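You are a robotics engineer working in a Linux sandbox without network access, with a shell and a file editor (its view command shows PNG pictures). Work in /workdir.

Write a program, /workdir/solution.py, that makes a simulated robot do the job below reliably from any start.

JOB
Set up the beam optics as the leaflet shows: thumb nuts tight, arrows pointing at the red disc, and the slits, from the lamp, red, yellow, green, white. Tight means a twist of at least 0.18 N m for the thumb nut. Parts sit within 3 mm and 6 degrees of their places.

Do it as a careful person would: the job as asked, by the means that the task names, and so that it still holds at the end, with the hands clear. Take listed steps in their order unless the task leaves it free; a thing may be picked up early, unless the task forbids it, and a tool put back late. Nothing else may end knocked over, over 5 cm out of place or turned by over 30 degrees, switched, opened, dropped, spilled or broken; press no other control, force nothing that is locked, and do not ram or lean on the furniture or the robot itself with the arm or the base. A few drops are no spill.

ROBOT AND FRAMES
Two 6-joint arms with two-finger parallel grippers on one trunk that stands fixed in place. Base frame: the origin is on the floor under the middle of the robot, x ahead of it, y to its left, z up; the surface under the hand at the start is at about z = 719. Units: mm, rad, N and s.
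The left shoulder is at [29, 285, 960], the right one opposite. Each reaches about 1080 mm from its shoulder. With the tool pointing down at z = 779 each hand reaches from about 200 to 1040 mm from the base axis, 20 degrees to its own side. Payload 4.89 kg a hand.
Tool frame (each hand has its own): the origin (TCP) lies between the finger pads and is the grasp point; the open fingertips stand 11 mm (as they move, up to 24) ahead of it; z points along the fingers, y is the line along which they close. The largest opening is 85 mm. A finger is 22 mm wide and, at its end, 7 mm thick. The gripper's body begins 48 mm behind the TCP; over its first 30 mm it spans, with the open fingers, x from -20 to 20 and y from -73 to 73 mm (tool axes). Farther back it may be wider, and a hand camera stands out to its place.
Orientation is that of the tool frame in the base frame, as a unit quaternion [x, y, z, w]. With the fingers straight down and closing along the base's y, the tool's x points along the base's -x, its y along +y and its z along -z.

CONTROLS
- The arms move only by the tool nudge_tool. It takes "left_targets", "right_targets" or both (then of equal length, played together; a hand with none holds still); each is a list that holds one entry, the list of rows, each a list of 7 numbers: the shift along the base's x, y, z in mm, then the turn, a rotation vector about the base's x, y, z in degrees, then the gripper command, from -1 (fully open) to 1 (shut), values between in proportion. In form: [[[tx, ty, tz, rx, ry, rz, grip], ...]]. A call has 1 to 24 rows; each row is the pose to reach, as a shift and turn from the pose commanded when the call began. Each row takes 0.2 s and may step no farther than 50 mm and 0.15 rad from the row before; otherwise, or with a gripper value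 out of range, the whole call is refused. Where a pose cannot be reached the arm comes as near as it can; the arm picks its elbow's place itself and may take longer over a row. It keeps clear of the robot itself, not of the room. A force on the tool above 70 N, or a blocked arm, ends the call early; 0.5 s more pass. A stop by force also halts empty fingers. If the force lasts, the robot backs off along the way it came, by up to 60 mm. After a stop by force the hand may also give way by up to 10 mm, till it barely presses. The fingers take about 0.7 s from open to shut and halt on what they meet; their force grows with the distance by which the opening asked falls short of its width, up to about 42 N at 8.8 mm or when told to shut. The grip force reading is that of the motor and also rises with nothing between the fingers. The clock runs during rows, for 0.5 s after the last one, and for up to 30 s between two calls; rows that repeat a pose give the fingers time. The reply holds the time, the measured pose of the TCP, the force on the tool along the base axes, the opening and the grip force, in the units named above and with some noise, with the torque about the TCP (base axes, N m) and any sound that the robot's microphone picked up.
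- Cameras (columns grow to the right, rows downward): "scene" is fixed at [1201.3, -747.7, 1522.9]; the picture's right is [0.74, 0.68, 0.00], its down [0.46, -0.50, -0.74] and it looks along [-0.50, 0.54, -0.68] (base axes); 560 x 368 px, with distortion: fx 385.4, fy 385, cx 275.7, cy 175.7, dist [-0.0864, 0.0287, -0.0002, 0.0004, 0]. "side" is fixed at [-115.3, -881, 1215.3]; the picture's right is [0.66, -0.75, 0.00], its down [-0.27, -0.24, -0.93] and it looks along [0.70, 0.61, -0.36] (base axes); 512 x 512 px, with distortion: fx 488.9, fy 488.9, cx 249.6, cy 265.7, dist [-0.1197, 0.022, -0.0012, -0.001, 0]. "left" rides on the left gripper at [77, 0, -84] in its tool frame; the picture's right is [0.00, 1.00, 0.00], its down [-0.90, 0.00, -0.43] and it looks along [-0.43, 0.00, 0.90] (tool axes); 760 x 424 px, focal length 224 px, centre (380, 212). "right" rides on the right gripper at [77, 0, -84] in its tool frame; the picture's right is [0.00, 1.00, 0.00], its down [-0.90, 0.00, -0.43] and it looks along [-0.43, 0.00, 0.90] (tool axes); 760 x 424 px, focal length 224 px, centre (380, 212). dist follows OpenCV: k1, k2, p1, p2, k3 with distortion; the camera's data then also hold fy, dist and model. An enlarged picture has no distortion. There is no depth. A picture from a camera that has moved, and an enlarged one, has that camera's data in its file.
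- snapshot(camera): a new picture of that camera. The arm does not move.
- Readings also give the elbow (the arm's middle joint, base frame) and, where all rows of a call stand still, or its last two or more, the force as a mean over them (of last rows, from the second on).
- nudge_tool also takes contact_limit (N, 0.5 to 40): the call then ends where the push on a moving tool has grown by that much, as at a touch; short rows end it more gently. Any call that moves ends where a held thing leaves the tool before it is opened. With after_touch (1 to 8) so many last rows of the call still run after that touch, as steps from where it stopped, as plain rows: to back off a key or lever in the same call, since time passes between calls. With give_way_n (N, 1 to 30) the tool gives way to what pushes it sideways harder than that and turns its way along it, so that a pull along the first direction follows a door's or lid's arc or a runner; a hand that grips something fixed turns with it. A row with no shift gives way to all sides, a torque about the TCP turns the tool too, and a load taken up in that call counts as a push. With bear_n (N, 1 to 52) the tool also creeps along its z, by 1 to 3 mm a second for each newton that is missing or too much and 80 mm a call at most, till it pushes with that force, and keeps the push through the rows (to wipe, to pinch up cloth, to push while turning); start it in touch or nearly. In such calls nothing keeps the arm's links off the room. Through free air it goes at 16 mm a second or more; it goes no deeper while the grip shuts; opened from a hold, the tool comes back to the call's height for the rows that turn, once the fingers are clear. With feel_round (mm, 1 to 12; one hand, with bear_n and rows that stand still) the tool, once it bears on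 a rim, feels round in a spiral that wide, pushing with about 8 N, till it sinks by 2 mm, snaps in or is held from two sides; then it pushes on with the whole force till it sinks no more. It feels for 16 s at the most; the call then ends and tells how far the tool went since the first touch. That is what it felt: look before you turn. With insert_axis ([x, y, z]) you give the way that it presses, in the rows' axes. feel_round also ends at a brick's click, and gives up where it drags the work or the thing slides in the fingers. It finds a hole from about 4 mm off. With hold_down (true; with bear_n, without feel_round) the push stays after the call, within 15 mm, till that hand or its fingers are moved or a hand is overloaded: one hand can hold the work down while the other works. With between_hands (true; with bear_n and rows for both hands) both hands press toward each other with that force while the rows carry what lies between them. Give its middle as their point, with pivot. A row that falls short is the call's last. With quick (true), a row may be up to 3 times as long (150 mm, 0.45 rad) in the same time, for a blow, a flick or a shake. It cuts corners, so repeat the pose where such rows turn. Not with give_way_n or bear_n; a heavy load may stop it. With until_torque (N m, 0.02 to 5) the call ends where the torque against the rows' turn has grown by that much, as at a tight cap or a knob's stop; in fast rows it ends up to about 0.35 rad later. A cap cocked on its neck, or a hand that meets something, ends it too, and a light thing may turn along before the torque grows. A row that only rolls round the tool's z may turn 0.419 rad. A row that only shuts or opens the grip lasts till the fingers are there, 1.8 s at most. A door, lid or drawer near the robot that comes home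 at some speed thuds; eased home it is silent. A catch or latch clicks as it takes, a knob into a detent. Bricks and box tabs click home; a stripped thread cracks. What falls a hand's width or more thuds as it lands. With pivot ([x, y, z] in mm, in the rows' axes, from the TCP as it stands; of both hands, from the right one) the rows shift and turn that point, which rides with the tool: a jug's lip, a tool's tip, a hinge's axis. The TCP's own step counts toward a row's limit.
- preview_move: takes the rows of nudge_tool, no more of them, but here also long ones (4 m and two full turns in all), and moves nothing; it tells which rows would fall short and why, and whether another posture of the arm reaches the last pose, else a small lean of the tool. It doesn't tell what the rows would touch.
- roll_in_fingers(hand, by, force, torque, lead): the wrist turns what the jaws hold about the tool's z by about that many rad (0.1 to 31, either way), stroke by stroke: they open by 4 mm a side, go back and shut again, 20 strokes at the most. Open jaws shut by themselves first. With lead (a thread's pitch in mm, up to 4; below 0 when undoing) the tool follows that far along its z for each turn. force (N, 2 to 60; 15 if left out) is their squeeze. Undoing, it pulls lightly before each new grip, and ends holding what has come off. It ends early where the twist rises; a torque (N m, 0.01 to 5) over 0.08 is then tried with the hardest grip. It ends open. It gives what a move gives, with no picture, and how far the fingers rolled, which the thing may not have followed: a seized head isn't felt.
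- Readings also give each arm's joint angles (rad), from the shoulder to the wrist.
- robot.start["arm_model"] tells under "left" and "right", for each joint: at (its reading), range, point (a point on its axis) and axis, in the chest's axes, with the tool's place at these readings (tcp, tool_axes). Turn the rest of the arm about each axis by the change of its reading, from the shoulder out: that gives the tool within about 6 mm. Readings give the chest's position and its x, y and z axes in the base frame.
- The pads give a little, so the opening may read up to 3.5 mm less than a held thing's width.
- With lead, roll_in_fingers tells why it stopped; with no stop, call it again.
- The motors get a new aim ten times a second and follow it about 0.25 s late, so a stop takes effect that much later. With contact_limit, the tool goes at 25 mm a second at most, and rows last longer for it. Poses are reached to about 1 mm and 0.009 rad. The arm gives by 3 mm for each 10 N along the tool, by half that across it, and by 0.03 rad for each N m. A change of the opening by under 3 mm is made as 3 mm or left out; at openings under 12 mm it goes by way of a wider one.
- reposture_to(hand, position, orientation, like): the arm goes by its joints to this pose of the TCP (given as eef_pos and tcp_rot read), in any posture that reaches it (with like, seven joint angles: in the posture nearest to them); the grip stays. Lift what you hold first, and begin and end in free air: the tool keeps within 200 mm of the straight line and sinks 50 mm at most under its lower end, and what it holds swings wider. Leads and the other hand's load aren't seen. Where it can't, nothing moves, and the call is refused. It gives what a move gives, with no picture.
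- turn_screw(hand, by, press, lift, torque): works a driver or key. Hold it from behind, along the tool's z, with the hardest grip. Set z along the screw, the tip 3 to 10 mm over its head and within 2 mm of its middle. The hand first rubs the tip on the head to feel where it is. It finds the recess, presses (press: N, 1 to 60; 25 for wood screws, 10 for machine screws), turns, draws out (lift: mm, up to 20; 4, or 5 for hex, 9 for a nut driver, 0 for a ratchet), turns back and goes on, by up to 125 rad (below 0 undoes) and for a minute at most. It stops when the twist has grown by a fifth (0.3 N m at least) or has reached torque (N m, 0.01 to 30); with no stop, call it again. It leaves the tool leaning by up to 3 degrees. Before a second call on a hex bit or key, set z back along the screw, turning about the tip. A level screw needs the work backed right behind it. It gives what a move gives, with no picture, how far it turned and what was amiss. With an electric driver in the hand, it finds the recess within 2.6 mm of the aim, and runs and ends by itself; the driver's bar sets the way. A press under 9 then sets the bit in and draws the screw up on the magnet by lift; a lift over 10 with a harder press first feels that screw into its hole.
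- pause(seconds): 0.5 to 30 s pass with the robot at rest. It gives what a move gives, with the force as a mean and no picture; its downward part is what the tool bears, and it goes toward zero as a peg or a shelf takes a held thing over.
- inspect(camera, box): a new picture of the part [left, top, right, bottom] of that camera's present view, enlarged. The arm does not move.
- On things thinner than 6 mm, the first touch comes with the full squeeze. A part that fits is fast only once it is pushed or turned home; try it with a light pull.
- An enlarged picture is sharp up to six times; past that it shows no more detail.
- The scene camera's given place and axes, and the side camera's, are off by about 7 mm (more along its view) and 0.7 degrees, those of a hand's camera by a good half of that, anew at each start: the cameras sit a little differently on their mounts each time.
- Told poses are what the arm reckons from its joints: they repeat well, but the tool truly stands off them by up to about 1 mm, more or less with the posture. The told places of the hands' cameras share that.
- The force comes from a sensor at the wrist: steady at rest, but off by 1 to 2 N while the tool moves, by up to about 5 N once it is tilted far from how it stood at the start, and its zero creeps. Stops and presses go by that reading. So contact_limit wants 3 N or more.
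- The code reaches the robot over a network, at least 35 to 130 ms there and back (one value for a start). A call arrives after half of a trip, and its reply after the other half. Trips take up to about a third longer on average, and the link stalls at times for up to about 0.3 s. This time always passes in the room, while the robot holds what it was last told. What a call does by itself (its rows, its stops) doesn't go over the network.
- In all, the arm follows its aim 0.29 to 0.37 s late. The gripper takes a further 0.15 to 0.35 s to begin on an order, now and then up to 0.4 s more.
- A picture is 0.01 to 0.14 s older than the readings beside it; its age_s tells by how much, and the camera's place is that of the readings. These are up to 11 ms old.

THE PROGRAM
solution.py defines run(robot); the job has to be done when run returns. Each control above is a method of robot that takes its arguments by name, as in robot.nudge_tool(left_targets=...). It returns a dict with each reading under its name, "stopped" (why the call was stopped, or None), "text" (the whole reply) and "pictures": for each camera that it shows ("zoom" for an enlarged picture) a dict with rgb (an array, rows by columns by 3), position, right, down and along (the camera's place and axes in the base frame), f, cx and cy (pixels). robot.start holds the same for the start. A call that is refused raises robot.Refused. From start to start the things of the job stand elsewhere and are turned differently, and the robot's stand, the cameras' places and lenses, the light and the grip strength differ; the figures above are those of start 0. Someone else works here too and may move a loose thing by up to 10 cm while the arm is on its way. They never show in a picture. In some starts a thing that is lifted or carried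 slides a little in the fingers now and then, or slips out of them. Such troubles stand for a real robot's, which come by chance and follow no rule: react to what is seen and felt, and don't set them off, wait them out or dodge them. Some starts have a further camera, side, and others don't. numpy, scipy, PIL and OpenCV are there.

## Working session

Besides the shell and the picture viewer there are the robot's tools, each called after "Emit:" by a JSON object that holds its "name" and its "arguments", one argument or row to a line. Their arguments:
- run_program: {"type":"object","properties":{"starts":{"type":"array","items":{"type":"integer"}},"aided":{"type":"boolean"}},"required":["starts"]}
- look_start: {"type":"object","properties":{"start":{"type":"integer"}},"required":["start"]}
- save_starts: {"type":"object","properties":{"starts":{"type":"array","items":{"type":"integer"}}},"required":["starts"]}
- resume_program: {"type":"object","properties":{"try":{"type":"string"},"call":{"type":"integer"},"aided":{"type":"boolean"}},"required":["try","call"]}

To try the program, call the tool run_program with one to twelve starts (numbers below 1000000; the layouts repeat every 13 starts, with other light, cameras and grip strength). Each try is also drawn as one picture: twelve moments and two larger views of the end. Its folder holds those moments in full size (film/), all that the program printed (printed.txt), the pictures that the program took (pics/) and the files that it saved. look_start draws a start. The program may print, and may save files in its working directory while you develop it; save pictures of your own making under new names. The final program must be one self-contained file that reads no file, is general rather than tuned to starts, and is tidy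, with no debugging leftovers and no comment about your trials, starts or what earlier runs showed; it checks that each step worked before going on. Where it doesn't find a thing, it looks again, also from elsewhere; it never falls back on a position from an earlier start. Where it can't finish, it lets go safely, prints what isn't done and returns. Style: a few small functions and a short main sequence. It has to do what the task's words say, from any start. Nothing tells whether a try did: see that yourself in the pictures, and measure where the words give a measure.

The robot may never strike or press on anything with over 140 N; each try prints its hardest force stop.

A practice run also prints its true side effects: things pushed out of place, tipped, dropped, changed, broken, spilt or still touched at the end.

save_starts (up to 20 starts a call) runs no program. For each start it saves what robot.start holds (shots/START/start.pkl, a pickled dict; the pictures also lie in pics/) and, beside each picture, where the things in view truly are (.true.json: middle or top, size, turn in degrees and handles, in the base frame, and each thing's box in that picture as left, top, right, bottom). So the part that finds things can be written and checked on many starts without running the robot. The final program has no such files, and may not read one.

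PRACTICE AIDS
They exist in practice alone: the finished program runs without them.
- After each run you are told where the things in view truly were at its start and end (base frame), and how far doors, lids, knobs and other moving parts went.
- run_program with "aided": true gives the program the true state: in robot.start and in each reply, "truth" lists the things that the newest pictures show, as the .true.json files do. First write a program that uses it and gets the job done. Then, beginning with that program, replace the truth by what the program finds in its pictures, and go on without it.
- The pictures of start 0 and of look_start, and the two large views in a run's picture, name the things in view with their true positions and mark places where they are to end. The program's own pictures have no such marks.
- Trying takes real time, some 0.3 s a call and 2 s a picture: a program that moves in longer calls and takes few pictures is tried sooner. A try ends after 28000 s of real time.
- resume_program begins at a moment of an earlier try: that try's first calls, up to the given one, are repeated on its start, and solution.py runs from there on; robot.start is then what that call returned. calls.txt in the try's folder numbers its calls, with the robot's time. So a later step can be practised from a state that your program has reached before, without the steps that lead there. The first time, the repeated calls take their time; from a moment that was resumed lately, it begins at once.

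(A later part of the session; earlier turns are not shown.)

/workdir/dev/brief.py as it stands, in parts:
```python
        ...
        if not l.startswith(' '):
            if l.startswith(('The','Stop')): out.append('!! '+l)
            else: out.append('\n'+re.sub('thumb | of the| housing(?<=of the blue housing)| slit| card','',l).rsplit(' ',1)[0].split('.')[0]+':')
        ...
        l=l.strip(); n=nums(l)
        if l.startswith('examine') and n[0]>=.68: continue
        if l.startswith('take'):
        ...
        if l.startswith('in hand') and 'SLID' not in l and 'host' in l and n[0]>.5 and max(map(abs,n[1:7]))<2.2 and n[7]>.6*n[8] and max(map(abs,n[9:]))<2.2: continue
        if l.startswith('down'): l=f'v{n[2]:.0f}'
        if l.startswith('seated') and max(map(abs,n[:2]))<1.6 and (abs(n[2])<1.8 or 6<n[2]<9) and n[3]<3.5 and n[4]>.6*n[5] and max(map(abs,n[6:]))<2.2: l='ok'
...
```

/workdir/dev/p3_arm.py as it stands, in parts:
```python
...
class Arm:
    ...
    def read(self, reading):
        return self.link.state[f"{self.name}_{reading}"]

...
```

Emit:
{"name": "run_program", "arguments": {
  "starts": [55,57,58,59,61,62,63,65]
}}

```text
start 55: the program crashed; ended at 1864 s after 717 calls; force stops 0; side effects: none; picture: runs/019_start55/film.png
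truly, at the start (base frame, mm): optics rail middle [862.0, -112.0, 743.0], turned -95.0 degrees; blue slit housing middle [701.0, -97.0, 743.0], turned 45.0 degrees; collimator block middle [585.0, -191.0, 744.0], turned -94.0 degrees; orange slit housing middle [756.0, -268.0, 750.0], turned 101.0 degrees; collimator block middle [598.0, -100.0, 744.0], turned -124.0 degrees; green slit card middle [570.0, -560.0, 726.0], turned -29.0 degrees; red slit card middle [495.0, -233.0, 726.0], turned 7.0 degrees; white slit card middle [830.0, -572.0, 726.0], turned 98.0 degrees; yellow slit card middle [840.0, -678.0, 726.0], turned 37.0 degrees; setting lamp middle [886.0, 218.0, 759.0], turned 160.0 degrees; light sensor middle [551.0, -478.0, 750.0], turned -135.0 degrees; sample table middle [971.0, -530.0, 732.0], turned 73.0 degrees; test disc middle [984.0, 166.0, 726.0], turned -35.0 degrees; thumb nut middle [773.0, 10.0, 731.0], turned 165.0 degrees; thumb nut middle [509.0, -368.0, 731.0], turned -126.0 degrees; parts board middle [685.0, 192.0, 725.0], turned -104.0 degrees
truly, at the end (base frame, mm): optics rail middle [862.0, -112.0, 743.0], turned -95.0 degrees; blue slit housing middle [872.0, 3.0, 763.0], turned -95.0 degrees; collimator block middle [847.0, -276.0, 782.0], turned 85.0 degrees; orange slit housing middle [851.0, -227.0, 763.0], turned 85.0 degrees; collimator block middle [876.0, 51.0, 782.0], turned -95.0 degrees; red slit card middle [874.0, 25.0, 784.0], turned 85.0 degrees; white slit card middle [849.0, -249.0, 784.0], turned -95.0 degrees; yellow slit card middle [872.0, 0.0, 784.0], turned 85.0 degrees; setting lamp middle [885.0, 218.0, 759.0], turned 162.0 degrees; light sensor middle [551.0, -478.0, 750.0], turned -135.0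 degrees; sample table middle [971.0, -530.0, 732.0], turned 73.0 degrees; test disc middle [984.0, 166.0, 726.0], turned -35.0 degrees; thumb nut middle [856.0, -179.0, 766.0], turned -10.0 degrees; thumb nut middle [868.0, -45.0, 766.0], turned -70.0 degrees; parts board middle [915.0, 252.0, 725.0], turned -82.0 degrees; parts board middle [685.0, 192.0, 725.0], turned -104.0 degrees
The blue housing: it was no longer there.
The red slit card: it did not go in.
Traceback (most recent call last):
  File "solution.py", line 1534, in run
    try: _run(robot)
         ~~~~^^^^^^^
  File "solution.py", line 1494, in run
    install(bench, part)
    ~~~~~~~^^^^^^^^^^^^^
  File "solution.py", line 1561, in install
    try: _install(bench,part)
         ~~~~~~~~^^^^^^^^^^^^
  File "solution.py", line 1474, in install
    carry(bench, part, plan(bench, part))
    ~~~~~^^^^^^^^^^^^^^^^^^^^^^^^^^^^^^^^
  File "solution.py", line 1400, in carry
    insert(bench, arm, move.goal)
    ~~~~~~^^^^^^^^^^^^^^^^^^^^^^^
  File "solution.py", line 1544, in insert
    if r.random()<(0.35 if 'housing'==part.name.split()[1] else 0.7):
                                      ~~~~~~~~~~~~~~~~~^^^
IndexError: list index out of range

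start 57: the program crashed; ended at 2469 s after 883 calls; force stops 0; side effects: none; picture: runs/019_start57/film.png
truly, at the start (base frame, mm): optics rail middle [907.0, 80.0, 743.0], turned -85.0 degrees; blue slit housing middle [759.0, 537.0, 743.0], turned 167.0 degrees; collimator block middle [978.0, 312.0, 744.0], turned -57.0 degrees; orange slit housing middle [521.0, -208.0, 743.0], turned 66.0 degrees; collimator block middle [668.0, -360.0, 744.0], turned 33.0 degrees; green slit card middle [1016.0, -361.0, 726.0], turned -122.0 degrees; red slit card middle [968.0, -470.0, 726.0], turned 33.0 degrees; white slit card middle [776.0, -363.0, 726.0], turned -146.0 degrees; yellow slit card middle [920.0, -501.0, 726.0], turned 94.0 degrees; setting lamp middle [737.0, 386.0, 755.0], turned -17.0 degrees; light sensor middle [881.0, -235.0, 767.0], turned -137.0 degrees; sample table middle [1109.0, -341.0, 732.0], turned 132.0 degrees; test disc middle [985.0, 452.0, 735.0], turned 174.0 degrees; thumb nut middle [684.0, 227.0, 741.0], turned -176.0 degrees; thumb nut middle [799.0, -102.0, 731.0], turned -168.0 degrees; parts board middle [685.0, -112.0, 725.0], turned -72.0 degrees
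truly, at the end (base frame, mm): optics rail middle [907.0, 80.0, 743.0], turned -85.0 degrees; blue slit housing middle [896.0, 202.0, 764.0], turned -85.0 degrees; collimator block middle [891.0, 253.0, 785.0], turned -85.0 degrees; orange slit housing middle [918.0, -42.0, 764.0], turned 95.0 degrees; collimator block middle [922.0, -93.0, 785.0], turned 95.0 degrees; green slit card middle [918.0, -39.0, 787.0], turned 95.0 degrees; red slit card middle [896.0, 225.0, 803.0], turned 95.0 degrees; white slit card middle [919.0, -65.0, 787.0], turned -85.0 degrees; yellow slit card middle [896.0, 199.0, 787.0], turned -85.0 degrees; setting lamp middle [734.0, 386.0, 755.0], turned -16.0 degrees; light sensor middle [881.0, -235.0, 767.0], turned -137.0 degrees; sample table middle [1109.0, -341.0, 732.0], turned 132.0 degrees; test disc middle [985.0, 452.0, 735.0], turned 174.0 degrees; thumb nut middle [738.0, 348.0, 732.0], turned 106.0 degrees; thumb nut middle [900.0, 151.0, 768.0], turned -164.0 degrees; parts board middle [680.0, 317.0, 725.0], turned -77.0 degrees
The blue housing: it slipped out of the fingers.
The thumb nut of the orange housing: no way to grip it was found.
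The thumb nut of the orange housing: no way to grip it was found.
The thumb nut of the orange housing: no way to grip it was found.
The green slit card: the fingers met something.
The green slit card: it slipped out of the fingers.
Traceback (most recent call last):
  File "solution.py", line 1534, in run
    try: _run(robot)
         ~~~~^^^^^^^
  File "solution.py", line 1494, in run
    install(bench, part)
    ~~~~~~~^^^^^^^^^^^^^
  File "solution.py", line 1561, in install
    try: _install(bench,part)
         ~~~~~~~~^^^^^^^^^^^^
  File "solution.py", line 1474, in install
    carry(bench, part, plan(bench, part))
    ~~~~~^^^^^^^^^^^^^^^^^^^^^^^^^^^^^^^^
  File "solution.py", line 1400, in carry
    insert(bench, arm, move.goal)
    ~~~~~~^^^^^^^^^^^^^^^^^^^^^^^
  File "solution.py", line 1544, in insert
    if r.random()<(0.35 if 'housing'==part.name.split()[1] else 0.7):
                                      ~~~~~~~~~~~~~~~~~^^^
IndexError: list index out of range

start 58: the program crashed; ended at 1954 s after 702 calls; force stops 0; side effects: none; picture: runs/019_start58/film.png
truly, at the start (base frame, mm): optics rail middle [912.0, 138.0, 739.0], turned -93.0 degrees; blue slit housing middle [744.0, 585.0, 748.0], turned -88.0 degrees; collimator block middle [778.0, 150.0, 740.0], turned 172.0 degrees; orange slit housing middle [656.0, -145.0, 750.0], turned -178.0 degrees; collimator block middle [833.0, 39.0, 740.0], turned 128.0 degrees; green slit card middle [558.0, -240.0, 722.0], turned 76.0 degrees; red slit card middle [993.0, -402.0, 722.0], turned 110.0 degrees; white slit card middle [685.0, -332.0, 722.0], turned 72.0 degrees; yellow slit card middle [1019.0, -321.0, 722.0], turned -119.0 degrees; setting lamp middle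 [808.0, 363.0, 746.0], turned -72.0 degrees; light sensor middle [602.0, -342.0, 746.0], turned 101.0 degrees; sample table middle [1018.0, -173.0, 728.0], turned 16.0 degrees; test disc middle [929.0, 469.0, 732.0], turned -176.0 degrees; thumb nut middle [692.0, 315.0, 737.0], turned 116.0 degrees; thumb nut middle [819.0, -134.0, 727.0], turned -24.0 degrees; parts board middle [719.0, -111.0, 721.0], turned -94.0 degrees
truly, at the end (base frame, mm): optics rail middle [913.0, 138.0, 739.0], turned -93.0 degrees; blue slit housing middle [918.0, 256.0, 759.0], turned -92.0 degrees; collimator block middle [920.0, 305.0, 779.0], turned -92.0 degrees; orange slit housing middle [907.0, 19.0, 759.0], turned 88.0 degrees; collimator block middle [905.0, -30.0, 779.0], turned 88.0 degrees; green slit card middle [907.0, 21.0, 781.0], turned 88.0 degrees; red slit card middle [919.0, 278.0, 781.0], turned 88.0 degrees; white slit card middle [906.0, -3.0, 781.0], turned 88.0 degrees; yellow slit card middle [918.0, 253.0, 781.0], turned 88.0 degrees; setting lamp middle [809.0, 364.0, 746.0], turned -70.0 degrees; light sensor middle [602.0, -342.0, 746.0], turned 101.0 degrees; sample table middle [1018.0, -173.0, 728.0], turned 16.0 degrees; test disc middle [929.0, 469.0, 732.0], turned -176.0 degrees; thumb nut middle [909.0, 69.0, 762.0], turned -159.0 degrees; thumb nut middle [916.0, 207.0, 762.0], turned 92.0 degrees; parts board middle [713.0, 413.0, 721.0], turned -95.0 degrees
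The thumb nut of the blue housing: it was no longer there.
The white slit card: the fingers met something.
Traceback (most recent call last):
  File "solution.py", line 1534, in run
    try: _run(robot)
         ~~~~^^^^^^^
  File "solution.py", line 1494, in run
    install(bench, part)
    ~~~~~~~^^^^^^^^^^^^^
  File "solution.py", line 1561, in install
    try: _install(bench,part)
         ~~~~~~~~^^^^^^^^^^^^
  File "solution.py", line 1474, in install
    carry(bench, part, plan(bench, part))
    ~~~~~^^^^^^^^^^^^^^^^^^^^^^^^^^^^^^^^
  File "solution.py", line 1400, in carry
    insert(bench, arm, move.goal)
    ~~~~~~^^^^^^^^^^^^^^^^^^^^^^^
  File "solution.py", line 1544, in insert
    if r.random()<(0.35 if 'housing'==part.name.split()[1] else 0.7):
                                      ~~~~~~~~~~~~~~~~~^^^
IndexError: list index out of range

start 59: the program crashed; ended at 2723 s after 1006 calls; force stops 0; side effects: none; picture: runs/019_start59/film.png
truly, at the start (base frame, mm): optics rail middle [839.0, 64.0, 737.0], turned -82.0 degrees; blue slit housing middle [476.0, 316.0, 745.0], turned 51.0 degrees; collimator block middle [561.0, 444.0, 738.0], turned 46.0 degrees; orange slit housing middle [955.0, -434.0, 737.0], turned -82.0 degrees; collimator block middle [761.0, 35.0, 738.0], turned -96.0 degrees; green slit card middle [538.0, -235.0, 721.0], turned 119.0 degrees; red slit card middle [699.0, -510.0, 721.0], turned 3.0 degrees; white slit card middle [755.0, -44.0, 721.0], turned -17.0 degrees; yellow slit card middle [989.0, -177.0, 721.0], turned -116.0 degrees; setting lamp middle [718.0, 560.0, 744.0], turned 32.0 degrees; light sensor middle [641.0, -265.0, 755.0], turned 24.0 degrees; sample table middle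 [759.0, -345.0, 728.0], turned -43.0 degrees; test disc middle [867.0, 470.0, 726.0], turned 67.0 degrees; thumb nut middle [624.0, 207.0, 736.0], turned 9.0 degrees; thumb nut middle [633.0, -21.0, 727.0], turned 4.0 degrees; purple slit card middle [738.0, -440.0, 746.0], turned -1.0 degrees
truly, at the end (base frame, mm): optics rail middle [839.0, 64.0, 737.0], turned -82.0 degrees; blue slit housing middle [823.0, 178.0, 757.0], turned -82.0 degrees; collimator block middle [817.0, 227.0, 777.0], turned -83.0 degrees; orange slit housing middle [854.0, -50.0, 757.0], turned 98.0 degrees; collimator block middle [861.0, -98.0, 777.0], turned -82.0 degrees; green slit card middle [854.0, -48.0, 778.0], turned -82.0 degrees; red slit card middle [821.0, 200.0, 778.0], turned -82.0 degrees; white slit card middle [857.0, -71.0, 778.0], turned 98.0 degrees; yellow slit card middle [823.0, 176.0, 778.0], turned 97.0 degrees; setting lamp middle [718.0, 560.0, 744.0], turned 32.0 degrees; light sensor middle [641.0, -265.0, 755.0], turned 24.0 degrees; sample table middle [759.0, -345.0, 728.0], turned -43.0 degrees; test disc middle [867.0, 470.0, 726.0], turned 67.0 degrees; thumb nut middle [768.0, 146.0, 727.0], turned 68.0 degrees; thumb nut middle [848.0, -3.0, 761.0], turned 129.0 degrees; parts board middle [822.0, 398.0, 720.0], turned -79.0 degrees
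The thumb nut of the blue housing: no way to grip it was found.
The thumb nut of the blue housing: no way to grip it was found.
The thumb nut of the blue housing: no way to grip it was found.
The collimator of the orange housing: it did not go in.
Traceback (most recent call last):
  File "solution.py", line 1534, in run
    try: _run(robot)
         ~~~~^^^^^^^
  File "solution.py", line 1494, in run
    install(bench, part)
    ~~~~~~~^^^^^^^^^^^^^
  File "solution.py", line 1561, in install
    try: _install(bench,part)
         ~~~~~~~~^^^^^^^^^^^^
  File "solution.py", line 1474, in install
    carry(bench, part, plan(bench, part))
    ~~~~~^^^^^^^^^^^^^^^^^^^^^^^^^^^^^^^^
  File "solution.py", line 1400, in carry
    insert(bench, arm, move.goal)
    ~~~~~~^^^^^^^^^^^^^^^^^^^^^^^
  File "solution.py", line 1544, in insert
    if r.random()<(0.35 if 'housing'==part.name.split()[1] else 0.7):
                                      ~~~~~~~~~~~~~~~~~^^^
IndexError: list index out of range

start 61: the program crashed; ended at 2280 s after 838 calls; force stops 0; side effects: none; picture: runs/019_start61/film.png
truly, at the start (base frame, mm): optics rail middle [865.0, 136.0, 743.0], turned -88.0 degrees; blue slit housing middle [609.0, 379.0, 753.0], turned -42.0 degrees; collimator block middle [732.0, 232.0, 744.0], turned 130.0 degrees; orange slit housing middle [679.0, -259.0, 753.0], turned 110.0 degrees; collimator block middle [677.0, 160.0, 744.0], turned 88.0 degrees; green slit card middle [578.0, -180.0, 726.0], turned 86.0 degrees; red slit card middle [757.0, -462.0, 726.0], turned -167.0 degrees; white slit card middle [601.0, -373.0, 726.0], turned -129.0 degrees; yellow slit card middle [494.0, -200.0, 726.0], turned 22.0 degrees; setting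 lamp middle [936.0, 598.0, 750.0], turned -153.0 degrees; light sensor middle [791.0, -22.0, 750.0], turned -118.0 degrees; sample table middle [1091.0, -221.0, 732.0], turned -128.0 degrees; test disc middle [1057.0, 408.0, 726.0], turned -108.0 degrees; thumb nut middle [755.0, 313.0, 731.0], turned 72.0 degrees; thumb nut middle [737.0, 129.0, 731.0], turned -55.0 degrees; parts board middle [710.0, -170.0, 725.0], turned -88.0 degrees
truly, at the end (base frame, mm): optics rail middle [865.0, 136.0, 743.0], turned -88.0 degrees; blue slit housing middle [862.0, 253.0, 763.0], turned -88.0 degrees; collimator block middle [871.0, -30.0, 783.0], turned 92.0 degrees; orange slit housing middle [869.0, 19.0, 763.0], turned 92.0 degrees; collimator block middle [861.0, 303.0, 783.0], turned 92.0 degrees; green slit card middle [869.0, 21.0, 785.0], turned 92.0 degrees; red slit card middle [861.0, 276.0, 785.0], turned -88.0 degrees; white slit card middle [869.0, -3.0, 785.0], turned 92.0 degrees; yellow slit card middle [862.0, 251.0, 785.0], turned -88.0 degrees; setting lamp middle [936.0, 599.0, 750.0], turned -155.0 degrees; light sensor middle [791.0, -22.0, 750.0], turned -118.0 degrees; sample table middle [1091.0, -221.0, 732.0], turned -128.0 degrees; test disc middle [1057.0, 408.0, 726.0], turned -108.0 degrees; thumb nut middle [863.0, 204.0, 767.0], turned 37.0 degrees; thumb nut middle [867.0, 68.0, 767.0], turned -82.0 degrees; parts board middle [870.0, 459.0, 726.0], turned -81.0 degrees
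The red slit card: it did not go in.
The white slit card: no way to grip it was found.
Traceback (most recent call last):
  File "solution.py", line 1534, in run
    try: _run(robot)
         ~~~~^^^^^^^
  File "solution.py", line 1494, in run
    install(bench, part)
    ~~~~~~~^^^^^^^^^^^^^
  File "solution.py", line 1561, in install
    try: _install(bench,part)
         ~~~~~~~~^^^^^^^^^^^^
  File "solution.py", line 1474, in install
    carry(bench, part, plan(bench, part))
    ~~~~~^^^^^^^^^^^^^^^^^^^^^^^^^^^^^^^^
  File "solution.py", line 1400, in carry
    insert(bench, arm, move.goal)
    ~~~~~~^^^^^^^^^^^^^^^^^^^^^^^
  File "solution.py", line 1544, in insert
    if r.random()<(0.35 if 'housing'==part.name.split()[1] else 0.7):
                                      ~~~~~~~~~~~~~~~~~^^^
IndexError: list index out of range

start 62: the program crashed; ended at 2302 s after 870 calls; force stops 0; side effects: none; picture: runs/019_start62/film.png
truly, at the start (base frame, mm): optics rail middle [886.0, 104.0, 744.0], turned -87.0 degrees; blue slit housing middle [503.0, 286.0, 745.0], turned 110.0 degrees; collimator block middle [853.0, 429.0, 755.0], turned 71.0 degrees; orange slit housing middle [650.0, 110.0, 745.0], turned -142.0 degrees; collimator block middle [696.0, -264.0, 756.0], turned -18.0 degrees; green slit card middle [823.0, -454.0, 726.0], turned -160.0 degrees; red slit card middle [762.0, -321.0, 726.0], turned -79.0 degrees; white slit card middle [524.0, -327.0, 726.0], turned 115.0 degrees; yellow slit card middle [1035.0, -203.0, 726.0], turned -12.0 degrees; setting lamp middle [770.0, 571.0, 752.0], turned -121.0 degrees; light sensor middle [822.0, -128.0, 743.0], turned 165.0 degrees; sample table middle [963.0, -364.0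, 733.0], turned 176.0 degrees; test disc middle [1029.0, 443.0, 726.0], turned 130.0 degrees; thumb nut middle [603.0, 484.0, 741.0], turned -43.0 degrees; thumb nut middle [777.0, -115.0, 731.0], turned -79.0 degrees; parts board middle [673.0, -153.0, 725.0], turned -71.0 degrees
truly, at the end (base frame, mm): optics rail middle [886.0, 104.0, 744.0], turned -87.0 degrees; blue slit housing middle [879.0, 232.0, 766.0], turned -87.0 degrees; collimator block middle [876.0, 286.0, 788.0], turned 93.0 degrees; orange slit housing middle [894.0, -24.0, 766.0], turned 93.0 degrees; collimator block middle [896.0, -78.0, 788.0], turned -87.0 degrees; green slit card middle [893.0, -21.0, 790.0], turned 93.0 degrees; red slit card middle [877.0, 256.0, 790.0], turned 93.0 degrees; white slit card middle [895.0, -48.0, 790.0], turned -87.0 degrees; yellow slit card middle [879.0, 229.0, 790.0], turned 93.0 degrees; setting lamp middle [768.0, 571.0, 752.0], turned -121.0 degrees; light sensor middle [822.0, -128.0, 743.0], turned 165.0 degrees; sample table middle [963.0, -364.0, 733.0], turned 176.0 degrees; test disc middle [1029.0, 443.0, 726.0], turned 130.0 degrees; thumb nut middle [890.0, 30.0, 770.0], turned 62.0 degrees; thumb nut middle [882.0, 178.0, 770.0], turned -2.0 degrees; parts board middle [804.0, 452.0, 725.0], turned -89.0 degrees
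The yellow slit card: it slipped out of the fingers.
The white slit card: it slipped out of the fingers.
Traceback (most recent call last):
  File "solution.py", line 1534, in run
    try: _run(robot)
         ~~~~^^^^^^^
  File "solution.py", line 1494, in run
    install(bench, part)
    ~~~~~~~^^^^^^^^^^^^^
  File "solution.py", line 1561, in install
    try: _install(bench,part)
         ~~~~~~~~^^^^^^^^^^^^
  File "solution.py", line 1474, in install
    carry(bench, part, plan(bench, part))
    ~~~~~^^^^^^^^^^^^^^^^^^^^^^^^^^^^^^^^
  File "solution.py", line 1400, in carry
    insert(bench, arm, move.goal)
    ~~~~~~^^^^^^^^^^^^^^^^^^^^^^^
  File "solution.py", line 1544, in insert
    if r.random()<(0.35 if 'housing'==part.name.split()[1] else 0.7):
                                      ~~~~~~~~~~~~~~~~~^^^
IndexError: list index out of range

start 63: the program crashed; ended at 1691 s after 641 calls; force stops 0; side effects: none; picture: runs/019_start63/film.png
truly, at the start (base frame, mm): optics rail middle [888.0, 38.0, 744.0], turned -85.0 degrees; blue slit housing middle [717.0, 20.0, 744.0], turned 102.0 degrees; collimator block middle [775.0, 70.0, 745.0], turned -156.0 degrees; orange slit housing middle [555.0, -161.0, 744.0], turned 73.0 degrees; collimator block middle [795.0, -81.0, 745.0], turned -110.0 degrees; green slit card middle [572.0, -444.0, 726.0], turned -101.0 degrees; red slit card middle [529.0, -309.0, 726.0], turned 180.0 degrees; white slit card middle [1020.0, -352.0, 726.0], turned -102.0 degrees; yellow slit card middle [905.0, -395.0, 726.0], turned -65.0 degrees; setting lamp middle [782.0, 359.0, 752.0], turned 89.0 degrees; light sensor middle [785.0, -266.0, 758.0], turned 66.0 degrees; sample table middle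 [1048.0, -220.0, 733.0], turned -162.0 degrees; test disc middle [911.0, 398.0, 736.0], turned 4.0 degrees; thumb nut middle [677.0, 239.0, 741.0], turned 66.0 degrees; thumb nut middle [635.0, -2.0, 731.0], turned -106.0 degrees; parts board middle [640.0, 270.0, 725.0], turned -74.0 degrees
truly, at the end (base frame, mm): optics rail middle [888.0, 38.0, 744.0], turned -85.0 degrees; blue slit housing middle [877.0, 166.0, 766.0], turned -85.0 degrees; collimator block middle [902.0, -141.0, 788.0], turned -85.0 degrees; orange slit housing middle [898.0, -88.0, 766.0], turned 95.0 degrees; collimator block middle [872.0, 219.0, 788.0], turned -85.0 degrees; green slit card middle [898.0, -85.0, 790.0], turned 95.0 degrees; red slit card middle [875.0, 190.0, 790.0], turned 95.0 degrees; white slit card middle [900.0, -112.0, 790.0], turned -85.0 degrees; yellow slit card middle [877.0, 163.0, 790.0], turned 95.0 degrees; setting lamp middle [781.0, 360.0, 752.0], turned 90.0 degrees; light sensor middle [797.0, -265.0, 755.0], turned 37.0 degrees; sample table middle [1048.0, -220.0, 733.0], turned -162.0 degrees; test disc middle [911.0, 398.0, 736.0], turned 4.0 degrees; thumb nut middle [894.0, -35.0, 769.0], turned 29.0 degrees; thumb nut middle [881.0, 112.0, 769.0], turned -107.0 degrees; parts board middle [923.0, 418.0, 725.0], turned -81.0 degrees
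Traceback (most recent call last):
  File "solution.py", line 1534, in run
    try: _run(robot)
         ~~~~^^^^^^^
  File "solution.py", line 1494, in run
    install(bench, part)
    ~~~~~~~^^^^^^^^^^^^^
  File "solution.py", line 1561, in install
    try: _install(bench,part)
         ~~~~~~~~^^^^^^^^^^^^
  File "solution.py", line 1474, in install
    carry(bench, part, plan(bench, part))
    ~~~~~^^^^^^^^^^^^^^^^^^^^^^^^^^^^^^^^
  File "solution.py", line 1400, in carry
    insert(bench, arm, move.goal)
    ~~~~~~^^^^^^^^^^^^^^^^^^^^^^^
  File "solution.py", line 1544, in insert
    if r.random()<(0.35 if 'housing'==part.name.split()[1] else 0.7):
                                      ~~~~~~~~~~~~~~~~~^^^
IndexError: list index out of range

start 65: the program crashed; ended at 2182 s after 864 calls; force stops 0; side effects: none; picture: runs/019_start65/film.png
truly, at the start (base frame, mm): optics rail middle [799.0, -132.0, 741.0], turned -96.0 degrees; blue slit housing middle [623.0, -20.0, 742.0], turned 90.0 degrees; collimator block middle [750.0, 350.0, 729.0], turned 22.0 degrees; orange slit housing middle [426.0, -337.0, 742.0], turned -68.0 degrees; collimator block middle [703.0, 3.0, 743.0], turned 162.0 degrees; green slit card middle [613.0, -651.0, 725.0], turned -33.0 degrees; red slit card middle [917.0, -415.0, 725.0], turned -61.0 degrees; white slit card middle [699.0, -335.0, 725.0], turned -106.0 degrees; yellow slit card middle [766.0, -581.0, 725.0], turned 135.0 degrees; setting lamp middle [820.0, 386.0, 748.0], turned -131.0 degrees; light sensor middle [581.0, -163.0, 748.0], turned -63.0 degrees; sample table middle [702.0, -262.0, 731.0], turned -91.0 degrees; test disc middle [918.0, 342.0, 725.0], turned -37.0 degrees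; thumb nut middle [781.0, 226.0, 730.0], turned -17.0 degrees; thumb nut middle [548.0, -380.0, 730.0], turned 21.0 degrees; parts board middle [602.0, -376.0, 725.0], turned -95.0 degrees
truly, at the end (base frame, mm): optics rail middle [799.0, -132.0, 741.0], turned -96.0 degrees; blue slit housing middle [812.0, -16.0, 762.0], turned -96.0 degrees; collimator block middle [781.0, -295.0, 781.0], turned 84.0 degrees; orange slit housing middle [786.0, -247.0, 762.0], turned 84.0 degrees; collimator block middle [818.0, 33.0, 781.0], turned -96.0 degrees; green slit card middle [787.0, -244.0, 783.0], turned -96.0 degrees; red slit card middle [815.0, 6.0, 783.0], turned 84.0 degrees; white slit card middle [784.0, -268.0, 783.0], turned -96.0 degrees; yellow slit card middle [812.0, -18.0, 783.0], turned 84.0 degrees; setting lamp middle [822.0, 385.0, 748.0], turned -130.0 degrees; light sensor middle [581.0, -163.0, 748.0], turned -63.0 degrees; sample table middle [703.0, -262.0, 731.0], turned -90.0 degrees; test disc middle [918.0, 342.0, 725.0], turned -37.0 degrees; thumb nut middle [857.0, -37.0, 731.0], turned 174.0 degrees; thumb nut middle [792.0, -199.0, 765.0], turned 56.0 degrees; parts board middle [932.0, 219.0, 724.0], turned -101.0 degrees
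The blue housing: it slipped out of the fingers.
The thumb nut of the blue housing: no way to grip it was found.
The thumb nut of the blue housing: no way to grip it was found.
The thumb nut of the blue housing: no way to grip it was found.
The collimator of the blue housing: the fingers met something.
The white slit card: it did not go in.
Traceback (most recent call last):
  File "solution.py", line 1534, in run
    try: _run(robot)
         ~~~~^^^^^^^
  File "solution.py", line 1494, in run
    install(bench, part)
    ~~~~~~~^^^^^^^^^^^^^
  File "solution.py", line 1561, in install
    try: _install(bench,part)
         ~~~~~~~~^^^^^^^^^^^^
  File "solution.py", line 1474, in install
    carry(bench, part, plan(bench, part))
    ~~~~~^^^^^^^^^^^^^^^^^^^^^^^^^^^^^^^^
  File "solution.py", line 1400, in carry
    insert(bench, arm, move.goal)
    ~~~~~~^^^^^^^^^^^^^^^^^^^^^^^
  File "solution.py", line 1544, in insert
    if r.random()<(0.35 if 'housing'==part.name.split()[1] else 0.7):
                                      ~~~~~~~~~~~~~~~~~^^^
IndexError: list index out of range
```

```bash
cd /workdir; sed -i "s/'housing'==part.name.split()\[1\]/part.name in ('blue housing','orange housing')/" dev/droptest.py; python - <<'E'
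import re
s=open('/workdir/dev/brief.py').read()
s=s.replace("        if l.startswith('down')","""        if l.startswith('in hand') and 'host' in l:
            if 'SLID' not in l and n[0]>.45 and max(map(abs,n[1:7]))<4 and n[7]>.5*n[8] and max(map(abs,n[9:]))<3: continue
            l=f"H{n[0]}{'S' if 'SLID' in l else ''}(z{n[3]:.0f},{(n[4]**2+n[5]**2)**.5:.0f}deg)"+('' if n[7]>.5*n[8] and max(map(abs,n[9:]))<3 else l[l.index('host'):])
        if l.startswith('FEEL'): l=f'F{n[2]:.0f}'
        if l.startswith('DROP'): l='DROP'
        if l.startswith(('direct','stroke','tight after')): continue
        if l.startswith('lost'): l=l[:22]
        if l.startswith('down')""")
s=s.replace("if l.startswith('examine') and n[0]>=.68: continue","if l.startswith('examine') and n[0]>=.68 and not (out and out[-1].startswith(('DROP','sweep','!!'))): continue\n        l=l.replace('examine','ex').replace('. ',' ').replace('.]',']')")
s=s.replace("out.append('!! '+l)","out.append('!!'+l.split(':')[-1 if l.startswith('The') else 0][:24])")
open('/workdir/dev/brief.py','w').write(s)
E
python dev/brief.py 019 | grep -vE "^[a-z ]+ [0-9]+: ([LR]s[0-9]+\([0-9/]+\) \| )?[LR][0-9]+\([0-9/]+\) \| v-?[0-9] \| ok( \| ok)?$" | grep -v "^lamp\|^$" | cut -c1-620
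```

```text
== 019_start55
sweep spare card ['0.59 d1 [707 -598 752] tilt 2'] | sweep white slit card ['0.42 d1 [653 572 765] tilt 17', '0.44 d1 [728 -601 744] tilt 88']
blue housing 149: take left cost 21 w 41 lean 0/0 like 0.00 [1.3 0.6 -0] | !! it was no longer there. | ex 0.93 d2 [751 -78 743] tilt 0 | L24(0/0) | DROP | ex 0.86 d4 [863 14 776] tilt 12 | seated? [-8.1 11.4 14] 12.3 [1739, 2711, [-0.3, -0.0, -0.3], -0.0] | R28(6/15) | v1 | ok
nut orange housing 506: R48(1/0) | DROP | ex 0.00 d22 [884 -216 733] tilt 90 | sweep thumb nut of the orange housing ['0.55 d23 [911 -161 732] tilt 90'] | ex 0.86 d23 [912 -161 733] tilt 91 | R318(46/45) | v7 | ok | ok
collimator blue 706: L20(0/0) | DROP | ex 0.94 d31 [806 27 731] tilt 91 | Ls172(1/0) | R97(46/45) | v23 | F-2 | H0.72S(z14,34deg) | H0.79S(z-15,42deg) | v18 | ok
collimator orange housing 948: R16(0/0) | DROP | ex 0.92 d45 [779 -290 730] tilt 90 | R135(46/45) | v-1 | ok
red 1061: R137(60/30) | v-1 | H0.72S(z1,28deg) | H0.77S(z-1,28deg) | v-1 | H0.72S(z1,28deg) | H0.79S(z-1,28deg) | v-1 | H0.75S(z1,28deg) | !! it did not go in. | ex 0.92 d62 [496 -235 726] tilt 91 | R139(31/60) | v-1 | ok
yellow 1209: Rs260(2/0) | R137(60/30) | DROP | ex 0.46 d70 [874 35 798] tilt 86 | ex 0.55 d71 [875 36 799] tilt 84 | sweep yellow slit card ['0.70 d72 [784 5 727] tilt 90', '0.81 d72 [785 5 726] tilt 91'] | ex 0.89 d72 [784 4 726] tilt 90 | Ls278(0/0) | R143(45/45) | v0 | ok
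white 1544: ex 0.43 d80 [671 -627 749] tilt 25 | ex 0.53 d81 [681 -628 748] tilt 171 | sweep white slit card ['0.74 d82 [830 -572 727] tilt 90'] | ex 0.90 d82 [829 -573 726] tilt 91 | R194(61/30) | v2 | ok
== 019_start57
sweep spare card ['0.59 d1 [807 -462 753] tilt 1']
blue housing 165: L15(0/0) | lost stopped in row 19 | !! it slipped out of the f | ex 0.03 d2 [894 195 774] tilt 140 | sweep blue housing ['0.75 d3 [781 274 742] tilt 90'] | ex 0.85 d3 [781 274 741] tilt 90 | Ls288(30/60) | L85(60/30) | v1 | ok
nut orange housing 594: L54(14/15) | DROP | ex 0.00 d22 [893 -25 745] tilt 2 | sweep thumb nut of the orange housing ['0.42 d23 [922 -50 778] tilt 96'] | ex 0.25 d23 [920 -33 759] tilt 89 | ex 0.43 d24 [906 -48 809] tilt 41 | ex 0.40 d25 [918 -49 798] tilt 83 | sweep thumb nut of the orange housing ['0.61 d26 [738 348 733] tilt 90'] | ex 0.85 d26 [738 348 733] tilt 90 | !! no way to grip it was f | ex 0.83 d28 [738 348 732] tilt 89 | !! no way to grip it was f | ex 0.87 d30 [738 348 732] tilt 90 | !! no way to grip it was f | !!The thumb nut of the ora
collimator blue 984: L38(15/15) | v3 | H0.73S(z-5,36deg) | H0.71S(z2,7deg) | H0.64S(z4,10deg)host [56, 124, [-0.3, -0.5, 0.0], -0.0] | v14 | H0.61S(z5,0deg) | ex 0.49 d40 [883 317 767] tilt 77 | ex 0.51 d41 [881 325 769] tilt 85 | sweep collimator of the blue housing ['0.83 d42 [765 259 730] tilt 93'] | ex 0.93 d42 [766 260 729] tilt 91 | L108(31/60) | v-0 | ok
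collimator orange housing 1189: R29(15/15) | DROP | ex 0.85 d48 [928 -146 759] tilt 74 | Rs192(2/15) | R99(46/45) | v-1 | ok
red 1375: Rs328(1/0) | L196(60/30) | DROP | ex 0.00 d59 [877 230 762] tilt 140 | sweep red slit card ['0.85 d60 [822 178 726] tilt 90'] | ex 0.91 d60 [822 178 726] tilt 90 | L250(60/30) | v1 | ok
yellow 1608: Rs445(1/0) | L306(30/60) | DROP | ex 0.92 d70 [819 171 725] tilt 90 | L359(32/60) | v25 | F6 | H0.57S(z3,14deg) | H0.41S(z-12,21deg) | H0.44(z-1,0deg) | v26 | F19 | H0.41S(z6,0deg) | ok
white 1867: R204(60/30) | DROP | ex 0.40 d83 [853 -24 726] tilt 93 | L129(45/45) | v0 | H0.71S(z0,14deg) | H0.8S(z0,14deg) | v0 | H0.73S(z0,14deg) | H0.81S(z-0,14deg) | v26 | F-0 | H0.76S(z-0,14deg) | ok
green 2081: R209(45/45) | DROP | ex 0.00 d97 [937 -42 744] tilt 1 | sweep green slit card ['0.50 d98 [826 -57 747] tilt 180'] | ex 0.67 d98 [825 -57 747] tilt 179 | take right STAGE cost 349 w 11 lean 60/30 like 0.46 [1.8 0.4 0] | touched 12.6 [-1.5, -3.3, 4.2] | !! the fingers met somethi | ex 0.73 d100 [826 -58 747] tilt 179 | Rs349(31/60) | L131(30/60) | lost stopped in row 5  | !! it slipped out of the f | ex 0.91 d103 [506 -105 726] tilt 90 | L180(30/60) | v-1 | ok
== 019_start58
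sweep lamp ['0.64 d1 [808 363 746] tilt 1', '0.44 d1 [905 363 810] tilt 160', '0.44 d1 [619 -145 747] tilt 101', '0.58 d1 [690 -144 754] tilt 90', '0.43 d1 [619 -145 747] tilt 100']
orange housing 261: L42(15/15) | H0.86S(z-4,4deg) | v1 | ok
nut blue 339: take left cost 69 w 24 lean 15/15 like 0.00 [0 0 0] | !! it was no longer there. | ex 0.54 d12 [870 -152 732] tilt 178 | take left cost 82 w 24 lean 30/30 like 0.84 [-1.4 2.2 -0] | v16 | F7 | ok | seated? [0 -0.3 6] 0.0 [1967, 2207, [0.0, -0.1, 0.2], 0.1]
nut orange housing 515: L52(1/0) | DROP | ex 0.90 d20 [847 66 726] tilt 179 | Ls579(15/15) | Ls351(31/60) | L111(45/45) | v6 | ok | ok
collimator orange housing 810: R30(15/15) | DROP | ex 0.47 d37 [910 7 783] tilt 89 | ex 0.44 d38 [905 16 772] tilt 91 | sweep collimator of the orange housing ['0.72 d39 [718 -18 734] tilt 92'] | ex 0.94 d39 [719 -19 736] tilt 90 | R109(30/60) | v-1 | H0.63S(z14,36deg) | H0.8S(z-14,42deg) | v19 | ok
white 1285: L148(46/45) | DROP | ex 0.46 d63 [966 60 743] tilt 149 | ex 0.50 d64 [969 59 739] tilt 150 | sweep white slit card ['0.48 d65 [759 -162 752] tilt 130', '0.64 d65 [830 2 740] tilt 179', '0.50 d65 [899 -105 817] tilt 49', '0.51 d65 [947 255 765] tilt 109', '0.71 d65 [960 41 741] tilt 149'] | ex 0.42 d65 [951 109 767] tilt 109 | ex 0.48 d66 [967 91 743] tilt 102 | Ls365(60/30) | touched 22.1 [-0.6, 2.0, -0.1] | !! the fingers met somethi | ex 0.73 d69 [830 3 742] tilt 180 | Rs365(45/45) | L197(61/30) | v-1 | ok
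green 1744: L144(45/45) | DROP | ex 0.00 d77 [894 33 748] tilt 4 | sweep green slit card ['0.67 d78 [806 167 721] tilt 83', '0.67 d78 [807 166 721] tilt 86'] | ex 0.92 d78 [806 166 721] tilt 90 | L145(60/30) | v-0 | ok
== 019_start59
sweep spare card ['0.58 d1 [739 -440 744] tilt 4'] | sweep thumb nut of the orange housing ['0.51 d1 [632 -22 725] tilt 93', '0.45 d1 [822 294 739] tilt 92', '0.48 d1 [799 289 766] tilt 100']
blue housing 154: L17(6/0) | DROP | ex 0.86 d2 [744 133 735] tilt 90 | Ls269(30/60) | L81(60/30) | v1 | ok
nut blue 459: L46(1/0) | DROP | ex 0.00 d16 [801 144 734] tilt 1 | sweep thumb nut of the blue housing ['0.53 d17 [757 34 757] tilt 89', '0.54 d17 [757 34 757] tilt 89', '0.41 d17 [810 263 791] tilt 92', '0.46 d17 [841 -25 799] tilt 120', '0.56 d17 [867 -62 769] tilt 80'] | ex 0.00 d17 [869 -61 766] tilt 80 | !! no way to grip it was f | ex 0.82 d21 [761 56 727] tilt 90 | !! no way to grip it was f | ex 0.83 d23 [761 56 728] tilt 90 | !! no way to grip it was f | !!The thumb nut of the blu
nut orange housing 710: L143(46/45) | DROP | ex 0.91 d26 [780 10 725] tilt 179 | Ls542(15/15) | Rs384(58/30) | L128(60/30) | v7 | ok | ok
collimator blue 1004: L18(0/0) | DROP | ex 0.86 d39 [764 188 737] tilt 118 | R132(58/60) | v24 | F-1 | H0.49S(z-0,7deg) | seated? [-0.1 -0.2 -0.3] 0.5 [917, 972, [-2.3, -1.9, -0.1], 0.1]
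collimator orange housing 1148: R18(0/0) | DROP | ex 0.00 d46 [855 -121 740] tilt 5 | sweep collimator of the orange housing ['0.79 d47 [911 -200 728] tilt 90'] | ex 0.92 d47 [910 -200 729] tilt 89 | Rs176(1/0) | L86(45/45) | v0 | H0.67S(z1,43deg) | H0.58S(z-2,21deg) | H0.69S(z7,14deg) | v29 | F21 | v29 | F4 | H0.62S(z3,42deg) | !! it did not go in. | ex 0.89 d60 [506 -1 729] tilt 90 | L88(60/30) | v0 | ok
red 1484: Rs257(1/0) | L139(60/30) | DROP | ex 0.00 d68 [802 196 749] tilt 5 | sweep red slit card ['0.72 d69 [730 48 719] tilt 91'] | ex 0.89 d69 [730 48 720] tilt 90 | Ls285(0/0) | R141(30/60) | v24 | F-1 | ok
yellow 1739: R149(45/45) | v-0 | seated? [-0.2 -0 -0.7] 1.6 [1312, 1464, [0.1, -2.2, -0.3], 0.1]
white 1814: Rs249(1/0) | L137(60/30) | DROP | ex 0.50 d84 [819 -133 782] tilt 54 | ex 0.34 d85 [828 -169 744] tilt 16 | sweep white slit card ['0.79 d86 [755 -53 718] tilt 93'] | ex 0.91 d86 [755 -53 720] tilt 90 | Ls250(2/0) | L139(31/60) | v23 | F-1 | ok
green 2121: L143(30/60) | DROP | ex 0.00 d94 [845 -37 755] tilt 177 | sweep green slit card [] | ex 0.00 d95 [853 -49 780] tilt 3 | sweep spare card ['0.59 d96 [739 -440 744] tilt 4', '0.60 d96 [738 -440 745] tilt 2'] | sweep thumb nut of the blue housing ['0.49 d96 [767 145 728] tilt 90', '0.52 d96 [796 291 748] tilt 76', '0.52 d96 [796 291 748] tilt 76'] | ex 0.91 d96 [569 -46 721] tilt 90 | L138(60/30) | v-0 | ok
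== 019_start61
sweep spare card ['0.60 d1 [760 -396 752] tilt 2']
blue housing 142: L14(0/0) | DROP | ex 0.92 d2 [863 238 777] tilt 13 | seated? [0.8 -13.9 13.7] 12.6 [1855, 2777, [0.0, 0.2, 0.0], 0.1] | L23(13/0) | v1 | ok
collimator blue 516: L15(0/0) | DROP | ex 0.89 d28 [845 266 810] tilt 0 | L24(0/0) | v1 | ok
collimator orange housing 618: R30(15/15) | DROP | ex 0.87 d35 [870 -30 783] tilt 1 | ok
red 683: Rs281(1/0) | L139(60/30) | DROP | ex 0.00 d40 [836 311 748] tilt 5 | sweep red slit card ['0.84 d41 [759 281 727] tilt 91'] | ex 0.86 d41 [759 281 727] tilt 90 | Ls254(1/0) | L143(46/45) | v0 | H0.75S(z0,14deg) | H0.81S(z-0,14deg) | v0 | H0.74S(z0,14deg) | H0.81S(z0,14deg) | v0 | H0.74S(z0,14deg) | !! it did not go in. | ex 0.92 d53 [535 5 726] tilt 91 | L145(31/60) | v-1 | ok
yellow 1023: L141(60/30) | DROP | ex 0.43 d59 [865 276 791] tilt 86 | Ls420(9/60) | L233(45/45) | v0 | H0.44(z-0,0deg) | ok
white 1243: Rs252(1/0) | L138(60/30) | DROP | ex 0.39 d71 [827 18 798] tilt 87 | sweep white slit card ['0.52 d72 [756 -108 749] tilt 167', '0.58 d72 [721 -8 742] tilt 114', '0.60 d72 [670 11 751] tilt 143', '0.64 d72 [887 18 820] tilt 98', '0.53 d72 [898 32 766] tilt 83', '0.40 d72 [828 109 754] tilt 8', '0.53 d72 [985 -111 749] tilt 84'] | ex 0.50 d72 [898 72 775] tilt 154 | !! no way to grip it was f | ex 0.60 d75 [935 67 733] tilt 97 | sweep white slit card ['0.42 d76 [944 -177 805] tilt 105', '0.41 d76 [905 2 787] tilt 54', '0.42 d76 [896 132 764] tilt 39', '0.54 d76 [756 -43 799] tilt 108', '0.63 d76 [760 -
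green 2064: L140(60/30) | DROP | ex 0.84 d90 [809 30 735] tilt 90 | Rs336(1/0) | L181(60/30) | v0 | ok
== 019_start62
sweep lamp ['0.61 d1 [769 572 754] tilt 0', '0.61 d1 [866 351 746] tilt 92', '0.48 d1 [679 133 749] tilt 91', '0.51 d1 [867 345 783] tilt 77', '0.48 d1 [679 133 749] tilt 91', '0.49 d1 [647 109 749] tilt 87']
blue housing 164: L16(0/0) | H0.89S(z-10,3deg) | v2 | ok
nut blue 346: take left cost 49 w 26 lean 1/0 like 0.84 [1.5 2.2 0] | DROP | ex 0.90 d14 [860 119 753] tilt 180 | Ls340(30/60) | L105(45/45) | v15 | F7 | ok | ok
nut orange housing 561: L48(1/0) | DROP | ex 0.36 d24 [901 37 745] tilt 56 | sweep thumb nut of the orange housing ['0.50 d25 [878 -30 775] tilt 85', '0.40 d25 [879 32 752] tilt 99', '0.62 d25 [880 -57 771] tilt 98', '0.51 d25 [873 -37 809] tilt 81'] | ex 0.75 d25 [909 -36 775] tilt 78 | ex 0.50 d26 [907 -56 784] tilt 80 | ex 0.55 d28 [908 -33 776] tilt 78 | ex 0.48 d29 [865 -24 780] tilt 91 | ex 0.40 d30 [879 35 748] tilt 91 | ex 0.42 d31 [879 35 749] tilt 91 | L170(33/60) | v7 | ok | ok
collimator blue 1092: L15(0/0) | DROP | ex 0.01 d40 [869 286 774] tilt 110 | sweep collimator of the blue housing ['0.64 d41 [716 362 733] tilt 89', '0.51 d41 [870 350 781] tilt 92', '0.41 d41 [887 36 766] tilt 86', '0.49 d41 [884 41 767] tilt 89'] | ex 0.92 d41 [715 363 731] tilt 90 | L138(45/45) | v26 | F0 | ok
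red 1330: Rs230(0/0) | take left cost 124 w 31 lean 60/30 like 0.83 [1 2.2 0] | DROP | ex 0.00 d54 [876 280 798] tilt 172 | sweep red slit card ['0.83 d55 [755 283 727] tilt 91'] | ex 0.89 d55 [755 284 726] tilt 90 | L145(45/45) | v0 | ok
yellow 1526: Rs295(30/30) | L125(60/30) | lost stopped in row 5  | !! it slipped out of the f | ex 0.00 d64 [533 94 727] tilt 87 | sweep yellow slit card ['0.79 d65 [500 215 727] tilt 90'] | ex 0.90 d65 [501 215 727] tilt 90 | L176(60/30) | v0 | ok
white 1712: R167(61/30) | DROP | ex 0.38 d71 [960 -10 760] tilt 142 | sweep white slit card ['0.82 d72 [988 -180 727] tilt 91'] | ex 0.86 d72 [988 -180 726] tilt 91 | Rs250(14/15) | lost stopped in row 21 | !! it slipped out of the f | ex 0.79 d74 [521 97 748] tilt 180 | Rs322(45/45) | L122(30/60) | v0 | ok
green 2011: Rs260(1/0) | L118(30/60) | DROP | ex 0.00 d85 [892 -23 790] tilt 3 | sweep green slit card ['0.78 d86 [788 0 727] tilt 90'] | ex 0.92 d86 [788 -0 726] tilt 90 | take left STAGE cost 228 w 31 lean 0/0 like 0.85 [1.2 2 0] | L123(60/30) | v1 | ok
== 019_start63
nut orange housing 404: L50(14/15) | DROP | ex 0.36 d18 [884 -29 765] tilt 95 | sweep thumb nut of the orange housing ['0.58 d19 [769 -59 734] tilt 94', '0.60 d19 [895 -154 744] tilt 12', '0.71 d19 [798 -80 822] tilt 90'] | ex 0.71 d19 [770 -59 734] tilt 91 | Rs329(15/15) | L107(60/30) | v7 | ok | seated? [0.2 0.1 5.6] 0.7 [1731, 1983, [-0.3, -0.3, -0.1], -0.1]
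collimator orange housing 754: R21(0/0) | DROP | ex 0.87 d34 [917 -193 766] tilt 72 | Rs174(4/15) | R81(45/45) | v1 | ok
red 940: Rs234(0/0) | L140(60/30) | DROP | ex 0.00 d45 [892 193 821] tilt 28 | sweep red slit card ['0.87 d46 [768 293 726] tilt 90'] | ex 0.91 d46 [768 293 726] tilt 90 | L212(60/30) | v0 | ok
green 1413: R213(60/30) | DROP | ex 0.00 d68 [879 -98 753] tilt 4 | sweep green slit card ['0.75 d69 [779 -213 729] tilt 93'] | ex 0.85 d69 [780 -213 729] tilt 94 | Rs239(7/0) | L120(30/60) | v-0 | ok
== 019_start65
sweep spare card ['0.62 d1 [634 -588 749] tilt 3'] | sweep white slit card ['0.59 d1 [699 -334 724] tilt 90', '0.46 d1 [605 256 775] tilt 174', '0.46 d1 [914 -399 775] tilt 20', '0.40 d1 [593 -632 795] tilt 108', '0.49 d1 [436 -295 795] tilt 132']
blue housing 147: L16(0/0) | lost stopped in row 15 | !! it slipped out of the f | ex 0.87 d2 [808 -16 764] tilt 6 | seated? [-3.9 0.2 4.4] 6.3 [968, 1189, [0.4, 0.1, 0.2], -0.0] | R20(6/0) | v2 | ok
nut blue 385: L43(1/0) | DROP | ex 0.82 d14 [856 -36 731] tilt 88 | !! no way to grip it was f | ex 0.85 d17 [856 -36 731] tilt 89 | !! no way to grip it was f | ex 0.80 d19 [857 -36 730] tilt 89 | !! no way to grip it was f | !!The thumb nut of the blu
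nut orange housing 564: R50(2/0) | DROP | ex 0.85 d22 [779 -221 758] tilt 1 | R80(15/15) | v14 | F6 | ok | ok
collimator blue 712: L156(45/45) | touched 21.7 [-1.4, 0.2, 3.4] | !! the fingers met somethi | ex 0.92 d30 [749 350 728] tilt 90 | Ls175(0/0) | R100(61/30) | DROP | ex 0.01 d33 [814 36 782] tilt 7 | sweep collimator of the blue housing ['0.60 d34 [831 88 753] tilt 95', '0.55 d34 [814 49 808] tilt 12', '0.60 d34 [821 104 759] tilt 98', '0.62 d34 [832 68 779] tilt 20'] | ex 0.43 d34 [830 92 769] tilt 157 | ex 0.27 d35 [833 93 772] tilt 163 | ex 0.62 d36 [831 88 754] tilt 95 | ex 0.02 d37 [806 39 809] tilt 10 | ex 0.00 d38 [809 35 782] tilt 6 | sweep spare card ['0.54 d39 [635 -587 750] tilt 1'] | sweep thumb nut o
collimator orange housing 1167: R33(0/0) | DROP | ex 0.88 d45 [688 -313 732] tilt 88 | R114(59/30) | v0 | ok
red 1305: Rs252(0/0) | R138(60/30) | DROP | ex 0.00 d54 [794 30 749] tilt 8 | sweep red slit card [] | ex 0.00 d55 [811 6 779] tilt 0 | sweep lamp ['0.65 d56 [819 387 747] tilt 0', '0.48 d56 [822 86 772] tilt 169', '0.48 d56 [822 89 771] tilt 166', '0.49 d56 [780 -282 764] tilt 92', '0.48 d56 [826 86 765] tilt 91', '0.49 d56 [780 -282 764] tilt 92'] | sweep spare card ['0.58 d56 [635 -587 749] tilt 2'] | sweep red slit card ['0.61 d56 [509 74 745] tilt 179'] | ex 0.85 d56 [509 74 744] tilt 180 | take left STAGE cost 369 w 28 lean 45/45 like 0.61 [0.1 0.2 0] | R139(30/60) | v24 | F-0 | ok
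yellow 1713: R220(45/45) | v25 | F0 | H0.73S(z-0,7deg) | ok
white 1792: Rs282(1/0) | R139(60/30) | v-0 | H0.68S(z4,28deg) | H0.73S(z-4,28deg) | v0 | H0.74S(z1,28deg) | H0.73S(z-1,28deg) | v0 | H0.75S(z1,28deg) | !! it did not go in. | ex 0.84 d82 [536 -16 725] tilt 93 | L144(33/60) | v24 | F11 | ok
green 2014: R139(60/30) | DROP | ex 0.86 d88 [788 -269 815] tilt 40 | R52(25/15) | v25 | F1 | H0.57S(z-5,14deg) | H0.73S(z5,13deg) | v1 | ok
```

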